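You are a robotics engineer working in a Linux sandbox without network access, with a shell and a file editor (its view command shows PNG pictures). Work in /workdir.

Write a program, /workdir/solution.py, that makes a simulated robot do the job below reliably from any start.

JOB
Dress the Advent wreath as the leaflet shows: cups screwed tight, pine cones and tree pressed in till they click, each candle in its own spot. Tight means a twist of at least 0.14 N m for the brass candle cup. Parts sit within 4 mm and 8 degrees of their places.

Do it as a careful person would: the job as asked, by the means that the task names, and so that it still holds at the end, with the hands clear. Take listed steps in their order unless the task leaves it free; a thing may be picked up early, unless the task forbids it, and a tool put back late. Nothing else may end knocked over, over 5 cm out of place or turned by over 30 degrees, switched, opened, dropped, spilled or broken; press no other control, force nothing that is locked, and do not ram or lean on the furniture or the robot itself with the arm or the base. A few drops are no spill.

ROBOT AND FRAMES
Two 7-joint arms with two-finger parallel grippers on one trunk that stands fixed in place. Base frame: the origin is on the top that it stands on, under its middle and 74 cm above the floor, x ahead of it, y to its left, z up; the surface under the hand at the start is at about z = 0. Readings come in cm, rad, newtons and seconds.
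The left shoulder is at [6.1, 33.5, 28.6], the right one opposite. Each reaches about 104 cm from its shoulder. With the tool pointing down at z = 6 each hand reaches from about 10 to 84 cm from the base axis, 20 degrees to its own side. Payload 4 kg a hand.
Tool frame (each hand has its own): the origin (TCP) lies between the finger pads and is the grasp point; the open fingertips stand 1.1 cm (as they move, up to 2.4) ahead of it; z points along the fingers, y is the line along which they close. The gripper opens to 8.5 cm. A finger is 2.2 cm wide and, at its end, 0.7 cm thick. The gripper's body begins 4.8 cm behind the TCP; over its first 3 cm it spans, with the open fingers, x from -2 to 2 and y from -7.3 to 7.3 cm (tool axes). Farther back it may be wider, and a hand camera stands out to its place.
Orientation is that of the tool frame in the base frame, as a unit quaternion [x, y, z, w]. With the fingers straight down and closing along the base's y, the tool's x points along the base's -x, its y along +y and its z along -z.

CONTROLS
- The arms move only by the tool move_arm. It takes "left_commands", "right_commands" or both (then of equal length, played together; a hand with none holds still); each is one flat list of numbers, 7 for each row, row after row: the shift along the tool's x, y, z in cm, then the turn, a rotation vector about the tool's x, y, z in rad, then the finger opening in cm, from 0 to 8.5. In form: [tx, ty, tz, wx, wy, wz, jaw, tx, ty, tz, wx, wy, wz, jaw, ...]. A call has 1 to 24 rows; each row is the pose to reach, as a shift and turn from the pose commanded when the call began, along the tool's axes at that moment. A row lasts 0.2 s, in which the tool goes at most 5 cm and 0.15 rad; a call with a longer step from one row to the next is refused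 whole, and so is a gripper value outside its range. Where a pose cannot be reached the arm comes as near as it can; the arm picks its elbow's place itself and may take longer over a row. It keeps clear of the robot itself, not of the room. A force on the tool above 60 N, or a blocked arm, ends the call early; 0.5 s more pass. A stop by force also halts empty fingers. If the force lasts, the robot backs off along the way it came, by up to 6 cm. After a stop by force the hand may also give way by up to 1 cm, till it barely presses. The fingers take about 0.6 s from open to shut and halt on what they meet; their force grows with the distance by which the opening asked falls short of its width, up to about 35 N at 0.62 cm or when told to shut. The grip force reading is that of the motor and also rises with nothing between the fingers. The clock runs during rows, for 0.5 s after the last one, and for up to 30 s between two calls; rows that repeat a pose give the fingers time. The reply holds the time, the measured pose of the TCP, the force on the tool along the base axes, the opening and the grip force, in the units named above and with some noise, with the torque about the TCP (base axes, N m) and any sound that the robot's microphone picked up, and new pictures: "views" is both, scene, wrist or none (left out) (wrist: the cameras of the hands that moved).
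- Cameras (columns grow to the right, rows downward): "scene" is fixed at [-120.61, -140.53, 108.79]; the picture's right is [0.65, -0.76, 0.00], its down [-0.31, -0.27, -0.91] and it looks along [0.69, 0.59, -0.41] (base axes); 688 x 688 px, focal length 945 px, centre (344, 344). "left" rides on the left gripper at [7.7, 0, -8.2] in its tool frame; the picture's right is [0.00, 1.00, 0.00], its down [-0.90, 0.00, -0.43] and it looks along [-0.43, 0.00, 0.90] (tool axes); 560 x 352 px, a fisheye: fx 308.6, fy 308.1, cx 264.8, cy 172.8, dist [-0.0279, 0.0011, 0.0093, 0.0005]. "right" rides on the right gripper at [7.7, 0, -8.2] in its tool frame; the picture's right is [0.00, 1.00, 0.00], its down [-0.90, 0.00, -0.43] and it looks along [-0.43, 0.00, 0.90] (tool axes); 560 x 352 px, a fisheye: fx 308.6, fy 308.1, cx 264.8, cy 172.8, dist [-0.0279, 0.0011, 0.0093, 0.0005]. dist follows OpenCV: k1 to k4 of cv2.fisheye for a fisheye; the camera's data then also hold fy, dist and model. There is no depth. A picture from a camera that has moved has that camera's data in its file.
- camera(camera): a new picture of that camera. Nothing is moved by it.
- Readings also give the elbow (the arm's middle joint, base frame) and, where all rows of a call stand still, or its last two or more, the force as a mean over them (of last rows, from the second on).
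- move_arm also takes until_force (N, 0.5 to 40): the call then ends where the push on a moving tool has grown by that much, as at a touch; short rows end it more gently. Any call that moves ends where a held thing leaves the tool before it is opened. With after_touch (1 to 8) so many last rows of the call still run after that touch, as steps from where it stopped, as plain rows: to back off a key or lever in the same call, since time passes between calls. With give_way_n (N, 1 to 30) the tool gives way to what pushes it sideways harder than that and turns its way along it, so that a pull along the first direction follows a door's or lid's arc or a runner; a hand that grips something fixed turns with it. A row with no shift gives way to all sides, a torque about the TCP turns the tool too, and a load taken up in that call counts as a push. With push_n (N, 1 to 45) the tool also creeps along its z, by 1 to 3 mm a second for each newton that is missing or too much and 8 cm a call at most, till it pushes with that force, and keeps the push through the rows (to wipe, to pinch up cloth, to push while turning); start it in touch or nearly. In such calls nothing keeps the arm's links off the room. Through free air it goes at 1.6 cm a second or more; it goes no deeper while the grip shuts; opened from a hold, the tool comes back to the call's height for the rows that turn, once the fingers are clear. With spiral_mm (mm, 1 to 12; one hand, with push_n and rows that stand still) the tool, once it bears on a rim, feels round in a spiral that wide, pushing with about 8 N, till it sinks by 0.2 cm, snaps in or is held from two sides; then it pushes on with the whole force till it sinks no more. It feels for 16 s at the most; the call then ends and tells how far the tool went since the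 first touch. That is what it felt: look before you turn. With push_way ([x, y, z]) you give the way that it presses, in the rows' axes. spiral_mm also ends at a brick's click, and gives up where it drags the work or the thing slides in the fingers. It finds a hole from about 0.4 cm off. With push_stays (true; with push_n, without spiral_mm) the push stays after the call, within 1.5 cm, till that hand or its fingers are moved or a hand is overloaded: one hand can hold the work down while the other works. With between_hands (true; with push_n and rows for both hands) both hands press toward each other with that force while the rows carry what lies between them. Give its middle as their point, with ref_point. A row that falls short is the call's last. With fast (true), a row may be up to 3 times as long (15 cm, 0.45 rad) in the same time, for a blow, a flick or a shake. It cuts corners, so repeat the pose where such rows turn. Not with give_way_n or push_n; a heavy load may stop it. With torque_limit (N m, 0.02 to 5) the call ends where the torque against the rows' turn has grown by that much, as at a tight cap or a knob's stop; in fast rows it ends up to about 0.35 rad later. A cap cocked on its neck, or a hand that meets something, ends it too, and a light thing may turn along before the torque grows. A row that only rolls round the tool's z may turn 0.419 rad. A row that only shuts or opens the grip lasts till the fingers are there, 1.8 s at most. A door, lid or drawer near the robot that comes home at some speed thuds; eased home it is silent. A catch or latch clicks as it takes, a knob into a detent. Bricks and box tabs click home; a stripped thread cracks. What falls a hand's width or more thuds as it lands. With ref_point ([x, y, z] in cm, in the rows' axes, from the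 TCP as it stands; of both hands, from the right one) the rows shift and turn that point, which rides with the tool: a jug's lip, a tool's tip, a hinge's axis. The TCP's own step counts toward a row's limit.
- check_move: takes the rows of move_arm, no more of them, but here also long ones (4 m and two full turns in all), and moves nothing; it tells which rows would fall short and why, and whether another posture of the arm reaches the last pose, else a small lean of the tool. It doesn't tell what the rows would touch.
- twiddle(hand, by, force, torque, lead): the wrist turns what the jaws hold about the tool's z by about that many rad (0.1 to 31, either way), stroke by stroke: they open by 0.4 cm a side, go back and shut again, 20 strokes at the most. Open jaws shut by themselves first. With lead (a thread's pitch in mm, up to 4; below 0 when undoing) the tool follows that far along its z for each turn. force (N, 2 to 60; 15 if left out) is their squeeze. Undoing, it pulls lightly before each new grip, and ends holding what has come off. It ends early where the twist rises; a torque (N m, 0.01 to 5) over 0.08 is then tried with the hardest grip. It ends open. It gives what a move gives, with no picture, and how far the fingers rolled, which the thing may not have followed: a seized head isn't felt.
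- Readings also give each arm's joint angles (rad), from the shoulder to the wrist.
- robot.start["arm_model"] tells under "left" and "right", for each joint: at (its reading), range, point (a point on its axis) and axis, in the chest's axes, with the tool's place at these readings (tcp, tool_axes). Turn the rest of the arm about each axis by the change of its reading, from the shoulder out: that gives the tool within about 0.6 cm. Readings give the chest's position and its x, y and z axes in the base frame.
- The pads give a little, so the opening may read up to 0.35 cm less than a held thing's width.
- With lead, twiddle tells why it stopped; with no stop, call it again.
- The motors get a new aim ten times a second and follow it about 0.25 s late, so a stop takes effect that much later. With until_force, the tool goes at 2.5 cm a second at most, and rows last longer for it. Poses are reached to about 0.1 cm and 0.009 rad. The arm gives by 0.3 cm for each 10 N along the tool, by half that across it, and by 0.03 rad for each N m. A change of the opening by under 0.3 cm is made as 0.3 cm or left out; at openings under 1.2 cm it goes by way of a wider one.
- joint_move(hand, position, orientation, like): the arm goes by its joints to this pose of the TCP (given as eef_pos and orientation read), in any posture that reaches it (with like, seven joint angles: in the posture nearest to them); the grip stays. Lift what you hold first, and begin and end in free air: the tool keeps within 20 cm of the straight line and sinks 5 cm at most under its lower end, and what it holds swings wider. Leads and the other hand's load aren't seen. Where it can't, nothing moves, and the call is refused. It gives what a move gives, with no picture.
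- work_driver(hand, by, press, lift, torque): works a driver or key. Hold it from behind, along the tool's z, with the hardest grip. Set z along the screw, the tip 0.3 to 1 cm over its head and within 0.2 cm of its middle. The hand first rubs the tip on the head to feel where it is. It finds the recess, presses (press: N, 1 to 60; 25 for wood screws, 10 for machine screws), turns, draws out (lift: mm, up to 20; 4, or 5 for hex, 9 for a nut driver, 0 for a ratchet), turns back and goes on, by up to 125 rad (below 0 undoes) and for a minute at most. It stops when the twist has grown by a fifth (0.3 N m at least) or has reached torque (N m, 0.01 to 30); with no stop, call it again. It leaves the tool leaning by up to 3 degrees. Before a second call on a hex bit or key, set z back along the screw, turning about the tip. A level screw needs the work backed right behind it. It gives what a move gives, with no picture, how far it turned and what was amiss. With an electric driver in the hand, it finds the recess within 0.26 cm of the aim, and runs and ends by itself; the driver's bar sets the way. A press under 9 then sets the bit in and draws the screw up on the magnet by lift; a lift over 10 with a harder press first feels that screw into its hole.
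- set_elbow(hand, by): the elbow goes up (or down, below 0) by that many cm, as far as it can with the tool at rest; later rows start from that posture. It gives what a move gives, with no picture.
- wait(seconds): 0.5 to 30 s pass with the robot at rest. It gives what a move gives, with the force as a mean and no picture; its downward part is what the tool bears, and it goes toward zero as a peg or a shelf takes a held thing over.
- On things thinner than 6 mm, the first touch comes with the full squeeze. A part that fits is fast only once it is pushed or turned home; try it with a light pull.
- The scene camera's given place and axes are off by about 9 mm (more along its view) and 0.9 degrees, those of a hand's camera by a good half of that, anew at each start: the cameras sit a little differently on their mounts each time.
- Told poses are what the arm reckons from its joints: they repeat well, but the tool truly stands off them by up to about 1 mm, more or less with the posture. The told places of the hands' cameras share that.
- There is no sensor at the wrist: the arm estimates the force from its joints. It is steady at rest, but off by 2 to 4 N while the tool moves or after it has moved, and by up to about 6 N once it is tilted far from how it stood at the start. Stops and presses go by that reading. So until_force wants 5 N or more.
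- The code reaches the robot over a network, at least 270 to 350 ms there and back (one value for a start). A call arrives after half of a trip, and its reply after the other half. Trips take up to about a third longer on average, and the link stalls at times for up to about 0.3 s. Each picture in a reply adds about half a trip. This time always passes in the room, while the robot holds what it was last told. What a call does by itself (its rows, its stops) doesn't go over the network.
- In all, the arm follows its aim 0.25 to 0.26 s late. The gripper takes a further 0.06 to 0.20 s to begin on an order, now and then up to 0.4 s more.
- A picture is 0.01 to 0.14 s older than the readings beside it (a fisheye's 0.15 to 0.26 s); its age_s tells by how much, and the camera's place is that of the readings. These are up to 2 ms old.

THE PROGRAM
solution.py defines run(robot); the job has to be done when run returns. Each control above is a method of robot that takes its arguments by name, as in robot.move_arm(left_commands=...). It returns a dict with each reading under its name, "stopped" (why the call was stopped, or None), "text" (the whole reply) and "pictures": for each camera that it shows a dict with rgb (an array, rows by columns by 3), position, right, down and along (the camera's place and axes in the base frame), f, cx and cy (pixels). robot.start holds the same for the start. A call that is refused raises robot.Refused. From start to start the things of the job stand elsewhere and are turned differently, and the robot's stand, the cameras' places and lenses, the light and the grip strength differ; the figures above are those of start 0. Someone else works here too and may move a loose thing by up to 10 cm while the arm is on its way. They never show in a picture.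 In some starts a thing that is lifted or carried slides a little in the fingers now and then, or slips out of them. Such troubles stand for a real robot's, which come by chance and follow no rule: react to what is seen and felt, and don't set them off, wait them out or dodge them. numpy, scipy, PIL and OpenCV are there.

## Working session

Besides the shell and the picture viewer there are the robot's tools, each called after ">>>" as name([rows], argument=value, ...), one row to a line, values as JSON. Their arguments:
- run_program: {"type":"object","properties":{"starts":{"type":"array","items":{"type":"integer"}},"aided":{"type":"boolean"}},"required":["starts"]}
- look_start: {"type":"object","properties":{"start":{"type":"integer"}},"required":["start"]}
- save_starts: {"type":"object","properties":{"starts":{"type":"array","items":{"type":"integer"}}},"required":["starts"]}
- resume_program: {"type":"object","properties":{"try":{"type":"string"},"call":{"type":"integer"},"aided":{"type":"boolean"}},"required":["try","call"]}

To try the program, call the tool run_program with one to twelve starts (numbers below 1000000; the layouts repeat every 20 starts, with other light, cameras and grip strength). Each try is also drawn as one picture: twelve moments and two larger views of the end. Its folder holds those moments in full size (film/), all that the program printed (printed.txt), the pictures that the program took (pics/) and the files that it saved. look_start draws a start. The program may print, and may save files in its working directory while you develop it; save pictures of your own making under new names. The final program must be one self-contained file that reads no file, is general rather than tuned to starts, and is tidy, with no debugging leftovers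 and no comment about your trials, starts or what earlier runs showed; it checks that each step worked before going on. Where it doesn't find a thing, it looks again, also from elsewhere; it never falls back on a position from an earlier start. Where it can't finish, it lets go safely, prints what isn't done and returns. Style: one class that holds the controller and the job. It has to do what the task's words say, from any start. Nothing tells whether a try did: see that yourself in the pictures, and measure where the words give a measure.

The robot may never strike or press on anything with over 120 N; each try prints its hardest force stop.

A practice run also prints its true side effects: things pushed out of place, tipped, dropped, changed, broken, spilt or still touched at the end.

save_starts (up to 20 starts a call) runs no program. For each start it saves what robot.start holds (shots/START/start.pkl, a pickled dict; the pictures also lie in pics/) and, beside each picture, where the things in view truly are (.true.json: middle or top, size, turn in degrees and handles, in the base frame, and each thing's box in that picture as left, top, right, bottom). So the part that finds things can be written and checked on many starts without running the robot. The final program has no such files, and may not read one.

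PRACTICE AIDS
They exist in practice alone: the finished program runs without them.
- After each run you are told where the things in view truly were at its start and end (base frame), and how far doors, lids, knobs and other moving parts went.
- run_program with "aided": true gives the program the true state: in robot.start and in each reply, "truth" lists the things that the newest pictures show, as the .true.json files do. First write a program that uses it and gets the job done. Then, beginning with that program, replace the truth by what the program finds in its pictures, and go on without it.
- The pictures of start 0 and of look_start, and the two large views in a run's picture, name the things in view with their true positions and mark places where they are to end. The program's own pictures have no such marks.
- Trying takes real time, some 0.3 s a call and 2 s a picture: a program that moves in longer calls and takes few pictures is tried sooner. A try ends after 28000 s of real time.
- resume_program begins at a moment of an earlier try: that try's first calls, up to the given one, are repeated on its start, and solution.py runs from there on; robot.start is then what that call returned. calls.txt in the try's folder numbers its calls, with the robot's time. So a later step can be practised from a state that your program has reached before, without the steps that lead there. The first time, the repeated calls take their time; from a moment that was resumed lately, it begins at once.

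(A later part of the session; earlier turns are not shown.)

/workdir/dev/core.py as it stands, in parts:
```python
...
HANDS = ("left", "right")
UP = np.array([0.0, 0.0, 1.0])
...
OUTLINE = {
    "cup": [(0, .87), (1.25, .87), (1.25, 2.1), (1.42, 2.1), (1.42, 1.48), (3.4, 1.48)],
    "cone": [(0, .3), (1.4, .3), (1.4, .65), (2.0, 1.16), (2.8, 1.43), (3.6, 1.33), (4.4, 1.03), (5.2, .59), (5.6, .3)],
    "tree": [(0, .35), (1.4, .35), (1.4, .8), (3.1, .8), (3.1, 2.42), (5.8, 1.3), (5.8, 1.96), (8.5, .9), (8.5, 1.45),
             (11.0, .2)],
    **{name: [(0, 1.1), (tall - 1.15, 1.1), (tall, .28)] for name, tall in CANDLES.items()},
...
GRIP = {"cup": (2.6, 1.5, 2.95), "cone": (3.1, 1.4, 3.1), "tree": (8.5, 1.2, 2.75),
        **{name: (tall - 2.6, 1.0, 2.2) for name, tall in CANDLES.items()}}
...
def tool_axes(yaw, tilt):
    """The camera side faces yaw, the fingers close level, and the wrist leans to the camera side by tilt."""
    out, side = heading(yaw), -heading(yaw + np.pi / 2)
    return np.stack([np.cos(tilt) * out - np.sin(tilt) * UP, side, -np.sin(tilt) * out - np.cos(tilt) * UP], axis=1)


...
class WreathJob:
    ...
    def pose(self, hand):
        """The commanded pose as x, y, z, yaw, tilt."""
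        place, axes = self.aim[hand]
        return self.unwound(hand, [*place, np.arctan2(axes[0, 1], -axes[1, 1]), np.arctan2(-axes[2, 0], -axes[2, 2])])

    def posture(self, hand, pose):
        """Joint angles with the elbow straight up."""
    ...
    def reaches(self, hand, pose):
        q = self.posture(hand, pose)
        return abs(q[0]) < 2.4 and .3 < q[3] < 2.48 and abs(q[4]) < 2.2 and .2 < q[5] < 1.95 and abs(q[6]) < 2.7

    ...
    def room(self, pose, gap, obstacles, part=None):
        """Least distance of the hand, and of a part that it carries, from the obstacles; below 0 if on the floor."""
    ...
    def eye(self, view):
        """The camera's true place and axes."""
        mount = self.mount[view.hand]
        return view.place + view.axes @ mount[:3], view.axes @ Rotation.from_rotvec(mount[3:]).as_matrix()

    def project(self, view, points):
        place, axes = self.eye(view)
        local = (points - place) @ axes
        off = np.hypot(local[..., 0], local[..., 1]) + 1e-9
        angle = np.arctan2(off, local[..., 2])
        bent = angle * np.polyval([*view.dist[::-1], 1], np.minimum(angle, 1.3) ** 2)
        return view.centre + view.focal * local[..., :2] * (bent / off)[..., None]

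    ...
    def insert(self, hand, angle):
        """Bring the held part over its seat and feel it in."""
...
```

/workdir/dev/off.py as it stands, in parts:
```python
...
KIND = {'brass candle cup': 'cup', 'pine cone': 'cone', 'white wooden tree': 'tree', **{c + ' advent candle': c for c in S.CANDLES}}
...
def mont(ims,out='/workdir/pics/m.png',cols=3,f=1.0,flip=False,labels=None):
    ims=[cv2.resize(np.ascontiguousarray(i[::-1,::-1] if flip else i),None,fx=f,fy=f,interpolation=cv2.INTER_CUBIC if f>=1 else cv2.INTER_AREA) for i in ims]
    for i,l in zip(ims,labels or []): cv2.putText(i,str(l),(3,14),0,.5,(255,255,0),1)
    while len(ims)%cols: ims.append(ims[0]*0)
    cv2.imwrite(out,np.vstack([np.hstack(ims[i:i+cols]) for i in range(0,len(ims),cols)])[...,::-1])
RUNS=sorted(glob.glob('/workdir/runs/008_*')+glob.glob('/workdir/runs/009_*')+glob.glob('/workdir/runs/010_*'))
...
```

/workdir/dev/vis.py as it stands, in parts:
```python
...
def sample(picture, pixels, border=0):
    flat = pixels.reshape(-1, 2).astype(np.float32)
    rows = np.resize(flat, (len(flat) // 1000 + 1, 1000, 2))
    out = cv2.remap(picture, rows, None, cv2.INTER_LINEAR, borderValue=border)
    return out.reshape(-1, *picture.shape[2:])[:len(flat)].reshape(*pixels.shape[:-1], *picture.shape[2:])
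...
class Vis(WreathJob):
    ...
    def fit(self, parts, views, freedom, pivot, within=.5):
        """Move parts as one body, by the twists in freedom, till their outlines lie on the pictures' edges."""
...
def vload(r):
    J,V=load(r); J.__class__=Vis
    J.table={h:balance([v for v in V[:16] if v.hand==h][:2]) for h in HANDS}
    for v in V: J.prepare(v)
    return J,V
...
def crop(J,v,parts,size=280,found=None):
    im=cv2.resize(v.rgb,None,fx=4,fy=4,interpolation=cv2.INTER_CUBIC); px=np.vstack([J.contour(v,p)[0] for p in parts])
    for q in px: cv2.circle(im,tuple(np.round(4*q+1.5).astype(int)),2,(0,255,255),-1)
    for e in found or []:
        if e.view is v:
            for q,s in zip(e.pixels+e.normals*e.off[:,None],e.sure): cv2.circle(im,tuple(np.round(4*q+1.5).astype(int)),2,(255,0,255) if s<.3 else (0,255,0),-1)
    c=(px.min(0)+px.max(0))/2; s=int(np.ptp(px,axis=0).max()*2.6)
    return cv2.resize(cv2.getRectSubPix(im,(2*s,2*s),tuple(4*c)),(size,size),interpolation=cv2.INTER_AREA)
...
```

View /workdir/pics/m.png

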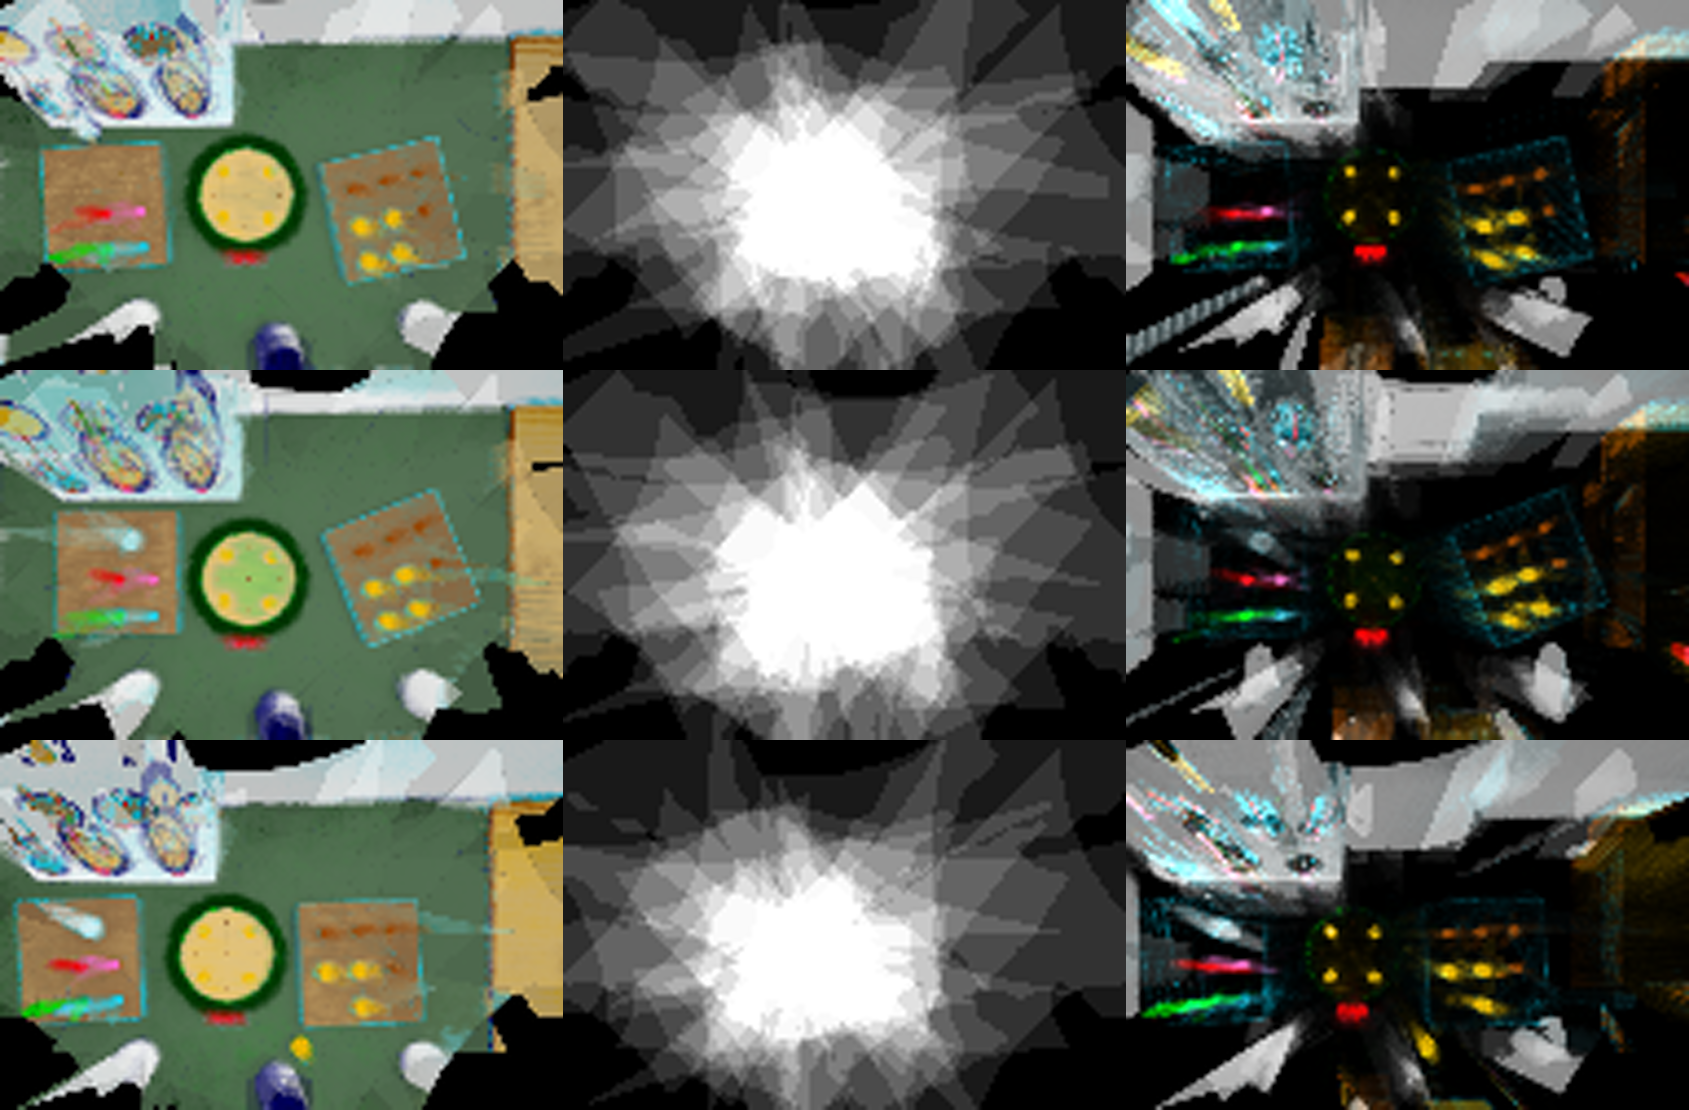

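```bash
cd /workdir && cat > /tmp/a.py <<'E'
import sys,time,copy; sys.path.insert(0,'/workdir/dev')
from vis import *
J,V=vload('010_start1'); J.mount={h:np.zeros(6) for h in HANDS}
def fake(hand,pose):
    v=copy.copy(V[0]); v.hand=hand; A=tool_axes(*pose[3:]); v.place=pose[:3]+A@(7.7,0,-8.2); v.axes=A@np.array([[0,1,0],[-.9,0,-.43],[-.43,0,.9]]).T; v.tool=(pose[:3],A); return v
SURVEY=[(29,33,30,0,-.35),(31,47,30,1.3,-.1),(43,42,30,.2,-.4),(43,15,30,-.3,-.35),(27,17,30,-.5,-.1),(24,12,30,-2.0,-.15)]
vs=[]
for h,s in zip(HANDS,(1,-1)):
    for p in SURVEY:
        p=np.array(p)*(1,s,1,s,1); print(h,p,J.reaches(h,p),J.posture(h,p),J.room(p,8.5,J.trunk)); vs.append(fake(h,p)); print('   cam',vs[-1].place)
G=np.moveaxis(np.mgrid[-4:80:1.,-64:64:1.,3:4:1.],0,-1)[:,:,0]
n=0; M=0
for v in vs:
    d=G-v.place; d/=np.linalg.norm(d,axis=-1,keepdims=True)
    f=(sample(v.blocked,J.project(v,G),1)==0)*np.clip((-d[...,2]-.55)/.25,0,1); n=n+f; M=M+f[...,None,None]*(np.eye(3)-d[...,:,None]*d[...,None,:])
e=np.linalg.eigvalsh(M)[...,0]
ims=[cv2.applyColorMap((x*255).clip(0,255).astype(np.uint8),cv2.COLORMAP_JET)[...,::-1].copy() for x in (n/8,np.sqrt(e.clip(0)/(n+.3))/.5)]
for i in ims: cv2.rectangle(i,(64-52,9),(64+60,74),(255,255,255),1)
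mont(ims,cols=2,f=6,flip=True)
E
python3 /tmp/a.py
```

```text
left [29.   33.   30.    0.   -0.35] True [-0.   -0.45  0.    2.26  0.    0.98  0.  ] 9.0
   cam [33.42 33.   40.34]
left [31.  47.  30.   1.3 -0.1] True [-0.43 -0.08  0.    1.97  0.08  1.19 -0.9 ] 9.0
   cam [32.83 53.59 38.93]
left [43.  42.  30.   0.2 -0.4] True [-0.26 -0.07  0.    2.04 -0.03  0.78  0.07] 9.0
   cam [46.82 42.77 40.55]
left [43.   15.   30.   -0.3  -0.35] True [ 0.51  0.04  0.    1.91  0.09  0.85 -0.25] 9.0
   cam [47.22 13.69 40.34]
left [27.  17.  30.  -0.5 -0.1] True [ 0.67 -0.16  0.    2.03  0.02  1.17 -0.18] 9.0
   cam [33.01 13.72 38.93]
left [24.   12.   30.   -2.   -0.15] True [ 0.7  -0.09  0.    1.98 -0.15  1.21  1.35] 9.0
   cam [21.34  6.19 39.26]
right [ 29.   -33.    30.    -0.    -0.35] True [ 0.   -0.45  0.    2.26 -0.    0.98 -0.  ] 9.0
   cam [ 33.42 -33.    40.34]
right [ 31.  -47.   30.   -1.3  -0.1] True [-0.43 -0.08  0.    1.97  0.08  1.19 -0.9 ] 9.0
   cam [ 32.83 -53.59  38.93]
right [ 43.  -42.   30.   -0.2  -0.4] True [-0.26 -0.07  0.    2.04 -0.03  0.78  0.07] 9.0
   cam [ 46.82 -42.77  40.55]
right [ 43.   -15.    30.     0.3   -0.35] True [ 0.51  0.04  0.    1.91  0.09  0.85 -0.25] 9.0
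   cam [ 47.22 -13.69  40.34]
right [ 27.  -17.   30.    0.5  -0.1] True [ 0.67 -0.16  0.    2.03  0.02  1.17 -0.18] 9.0
   cam [ 33.01 -13.72  38.93]
right [ 24.   -12.    30.     2.    -0.15] True [ 0.7  -0.09  0.    1.98 -0.15  1.21  1.35] 9.0
   cam [21.34 -6.19 39.26]
```

View /workdir/pics/m.png

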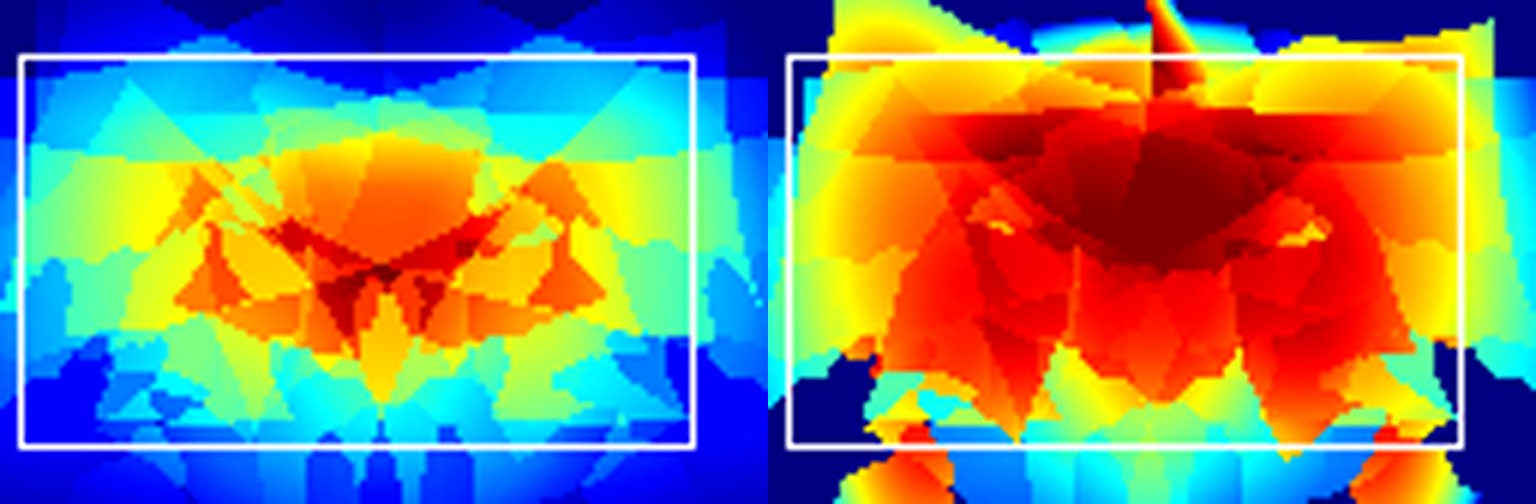

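```bash
cd /workdir && tail -6 runs/009_start11/calls.txt | cut -c1-900; grep -c joint_move runs/010_start*/calls.txt; grep -h "short\|could not" runs/010_start*/calls.txt | cut -c1-300 | head
```

```text
353 940.5 s move_arm
354 942.5 s move_arm
355 944.2 s move_arm
356 945.7 s move_arm
357 946.1 s camera
358 949.6 s move_arm
runs/010_start1/calls.txt:10
runs/010_start10/calls.txt:10
runs/010_start13/calls.txt:11
runs/010_start14/calls.txt:12
runs/010_start16/calls.txt:11
runs/010_start2/calls.txt:8
runs/010_start3/calls.txt:12
runs/010_start5/calls.txt:5
runs/010_start6/calls.txt:9
runs/010_start7/calls.txt:12
runs/010_start8/calls.txt:12
runs/010_start9/calls.txt:10
```

```bash
cd /workdir && cat > /tmp/t3.py <<'E'
import sys,time; sys.path.insert(0,'/workdir/dev')
from vis import *
R={}; ims=[]; L=[]
SX,SZ,SP=[float(a) for a in sys.argv[1:4]]
for r in RUNS:
    J,V=vload(r)
    for v in V:
        if not(v.tag.startswith('insert') and v.held[v.hand]): continue
        k,(f,a)=v.held[v.hand]; place,A=v.tool
        p=NS(kind=k,foot=place+A@f,axis=A@a,sunk=0); J.parts=[]; f0=p.foot.copy(); a0=p.axis.copy(); H=OUTLINE[k][-1][0]/2
        T=[t for t in v.truth if KIND.get(t['name'])==k]; t=min(T,key=lambda t:np.linalg.norm(t['centre']-p.foot-H*p.axis))
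        te=A.T@(t['centre']-f0-H*a0)
        fr=[(*(SZ*UP),0,0,0),(*(SX*np.cross(A[:,1],UP)),0,0,0),(0,0,0,*(SP*A[:,1])),(*(.04*A[:,1]),0,0,0),(0,0,0,*(.015*A[:,0]))]
        s=J.fit([p],[v],fr,p.foot+GRIP[k][0]*p.axis,.35)
        e=A.T@(p.foot+H*p.axis-f0-H*a0); tilt=np.degrees(np.arccos(p.axis[2])); df=A.T@(p.foot-f0)
        big=np.linalg.norm(te)>.24 or t['tilt']>3
        if big: print(r[-7:],v.index,k,'true',te,t['tilt'],'est',e,round(tilt,1),'foot',df,round(s,2))
        else: R.setdefault(k,[]).append([*(e-te),*df,tilt,s])
        if big or np.linalg.norm(df)>.4: ims.append(crop(J,v,[p],found=J.found)); L.append(f'{r[-2:]} {v.index} {df} {s:.2f}')
for k,x in R.items(): x=np.array(x); print(k,len(x),'mean',x.mean(0),'sd',x.std(0),'max',np.abs(x).max(0)[3:7],'min score',x[:,-1].min().round(2))
mont(ims[:24],cols=6,labels=L)
E
python3 /tmp/t3.py .08 .4 .05
```

```text
start11 48 tree true [-0.03 -0.04  0.45] 1 est [-0.02 -0.03  0.39] 0.4 foot [-0.09 -0.02  0.39] 0.51
start11 49 tree true [-0.04  0.06  0.34] 1 est [-0.04  0.05  0.3 ] 0.6 foot [-0.1   0.09  0.3 ] 0.6
start11 104 cream true [ 0.07 -0.08  0.62] 1 est [ 0.06 -0.01  0.53] 1.5 foot [-0.08 -0.02  0.56] 0.48
start11 105 cream true [0.19 0.01 0.63] 0 est [0.07 0.01 0.54] 1.4 foot [-0.07  0.01  0.58] 0.42
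start12 69 cone true [-0.04  0.01 -0.03] 4 est [-0.03 -0.02 -0.04] 0.9 foot [-0.08 -0.01 -0.04] 0.4
start12 70 cone true [-0.05 -0.1  -0.08] 4 est [-0.01 -0.05 -0.03] 0.5 foot [ 0.   -0.03 -0.03] 0.37
start12 76 cone true [-0.05 -0.03 -0.06] 5 est [-0.01 -0.05 -0.07] 1.5 foot [-0.07 -0.04 -0.07] 0.4
start12 77 cone true [-0.06 -0.11 -0.16] 5 est [ 0.   -0.07 -0.02] 1.2 foot [ 0.07 -0.05 -0.02] 0.36
_start1 97 green true [ 0.09 -0.02  0.29] 0 est [ 0.03 -0.01  0.22] 0.5 foot [ 0.01 -0.02  0.22] 0.49
_start1 98 green true [ 0.11 -0.    0.31] 0 est [0.05 0.02 0.24] 0.2 foot [0.07 0.03 0.24] 0.55
start10 76 cone true [-0.01  0.07 -0.26] 7 est [-0.06  0.05 -0.01] 3.2 foot [-0.21  0.04 -0.01] 0.36
start10 77 cone true [-0.04  0.03 -0.17] 7 est [-0.02  0.07 -0.12] 0.7 foot [-0.02  0.05 -0.12] 0.33
start13 98 green true [0.04 0.05 0.27] 0 est [ 0.03 -0.03  0.25] 0.5 foot [ 0.02 -0.05  0.25] 0.54
_start6 48 tree true [0.04 0.08 0.7 ] 2 est [0.02 0.06 0.75] 1.7 foot [-0.02  0.17  0.75] 0.5
_start6 49 tree true [0.04 0.18 0.62] 3 est [0.01 0.12 0.7 ] 2.3 foot [-0.02  0.33  0.7 ] 0.44
_start6 69 cone true [-0.11  0.08 -0.14] 5 est [-0.06  0.07 -0.23] 1.3 foot [-0.12  0.04 -0.22] 0.35
_start6 70 cone true [-0.03 -0.03 -0.13] 5 est [-0.05  0.04 -0.2 ] 1.7 foot [-0.13  0.02 -0.19] 0.33
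_start6 97 green true [ 0.03 -0.05  0.36] 0 est [ 0.03 -0.04  0.18] 0.7 foot [-0.01 -0.1   0.19] 0.45
_start6 98 green true [0.11 0.01 0.27] 0 est [ 0.03 -0.    0.21] 0.5 foot [-0.03 -0.    0.23] 0.5
_start8 90 pink true [-0.05 -0.05  0.25] 0 est [-0.04  0.01  0.19] 1.4 foot [-0.14  0.03  0.19] 0.74
cup 136 mean [-0.01 -0.    0.01 -0.02  0.   -0.    0.62  0.58] sd [0.05 0.05 0.08 0.04 0.02 0.07 0.41 0.1 ] max [0.13 0.07 0.23 2.19] min score 0.37
tree 28 mean [ 0.02  0.01  0.04 -0.03  0.    0.03  0.68  0.55] sd [0.03 0.03 0.07 0.08 0.06 0.07 0.27 0.04] max [0.2  0.13 0.21 1.25] min score 0.49
cone 124 mean [-0.   -0.01  0.03 -0.   -0.   -0.    0.69  0.45] sd [0.05 0.05 0.09 0.05 0.02 0.08 0.48 0.04] max [0.16 0.04 0.23 2.55] min score 0.32
red 34 mean [-0.06  0.   -0.   -0.13  0.01  0.03  1.33  0.66] sd [0.04 0.03 0.05 0.03 0.03 0.05 0.33 0.03] max [0.18 0.09 0.13 1.96] min score 0.58
pink 33 mean [-0.03  0.    0.   -0.1   0.   -0.    0.98  0.68] sd [0.05 0.04 0.06 0.04 0.06 0.06 0.33 0.05] max [0.14 0.12 0.2  1.57] min score 0.51
green 29 mean [-0.03  0.01 -0.02 -0.12 -0.02  0.05  1.04  0.51] sd [0.03 0.05 0.1  0.05 0.05 0.1  0.3  0.03] max [0.18 0.14 0.36 1.53] min score 0.46
cream 32 mean [-0.02 -0.01 -0.02 -0.07  0.01 -0.02  0.51  0.46] sd [0.04 0.04 0.05 0.06 0.05 0.04 0.23 0.04] max [0.19 0.12 0.11 1.18] min score 0.39
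```

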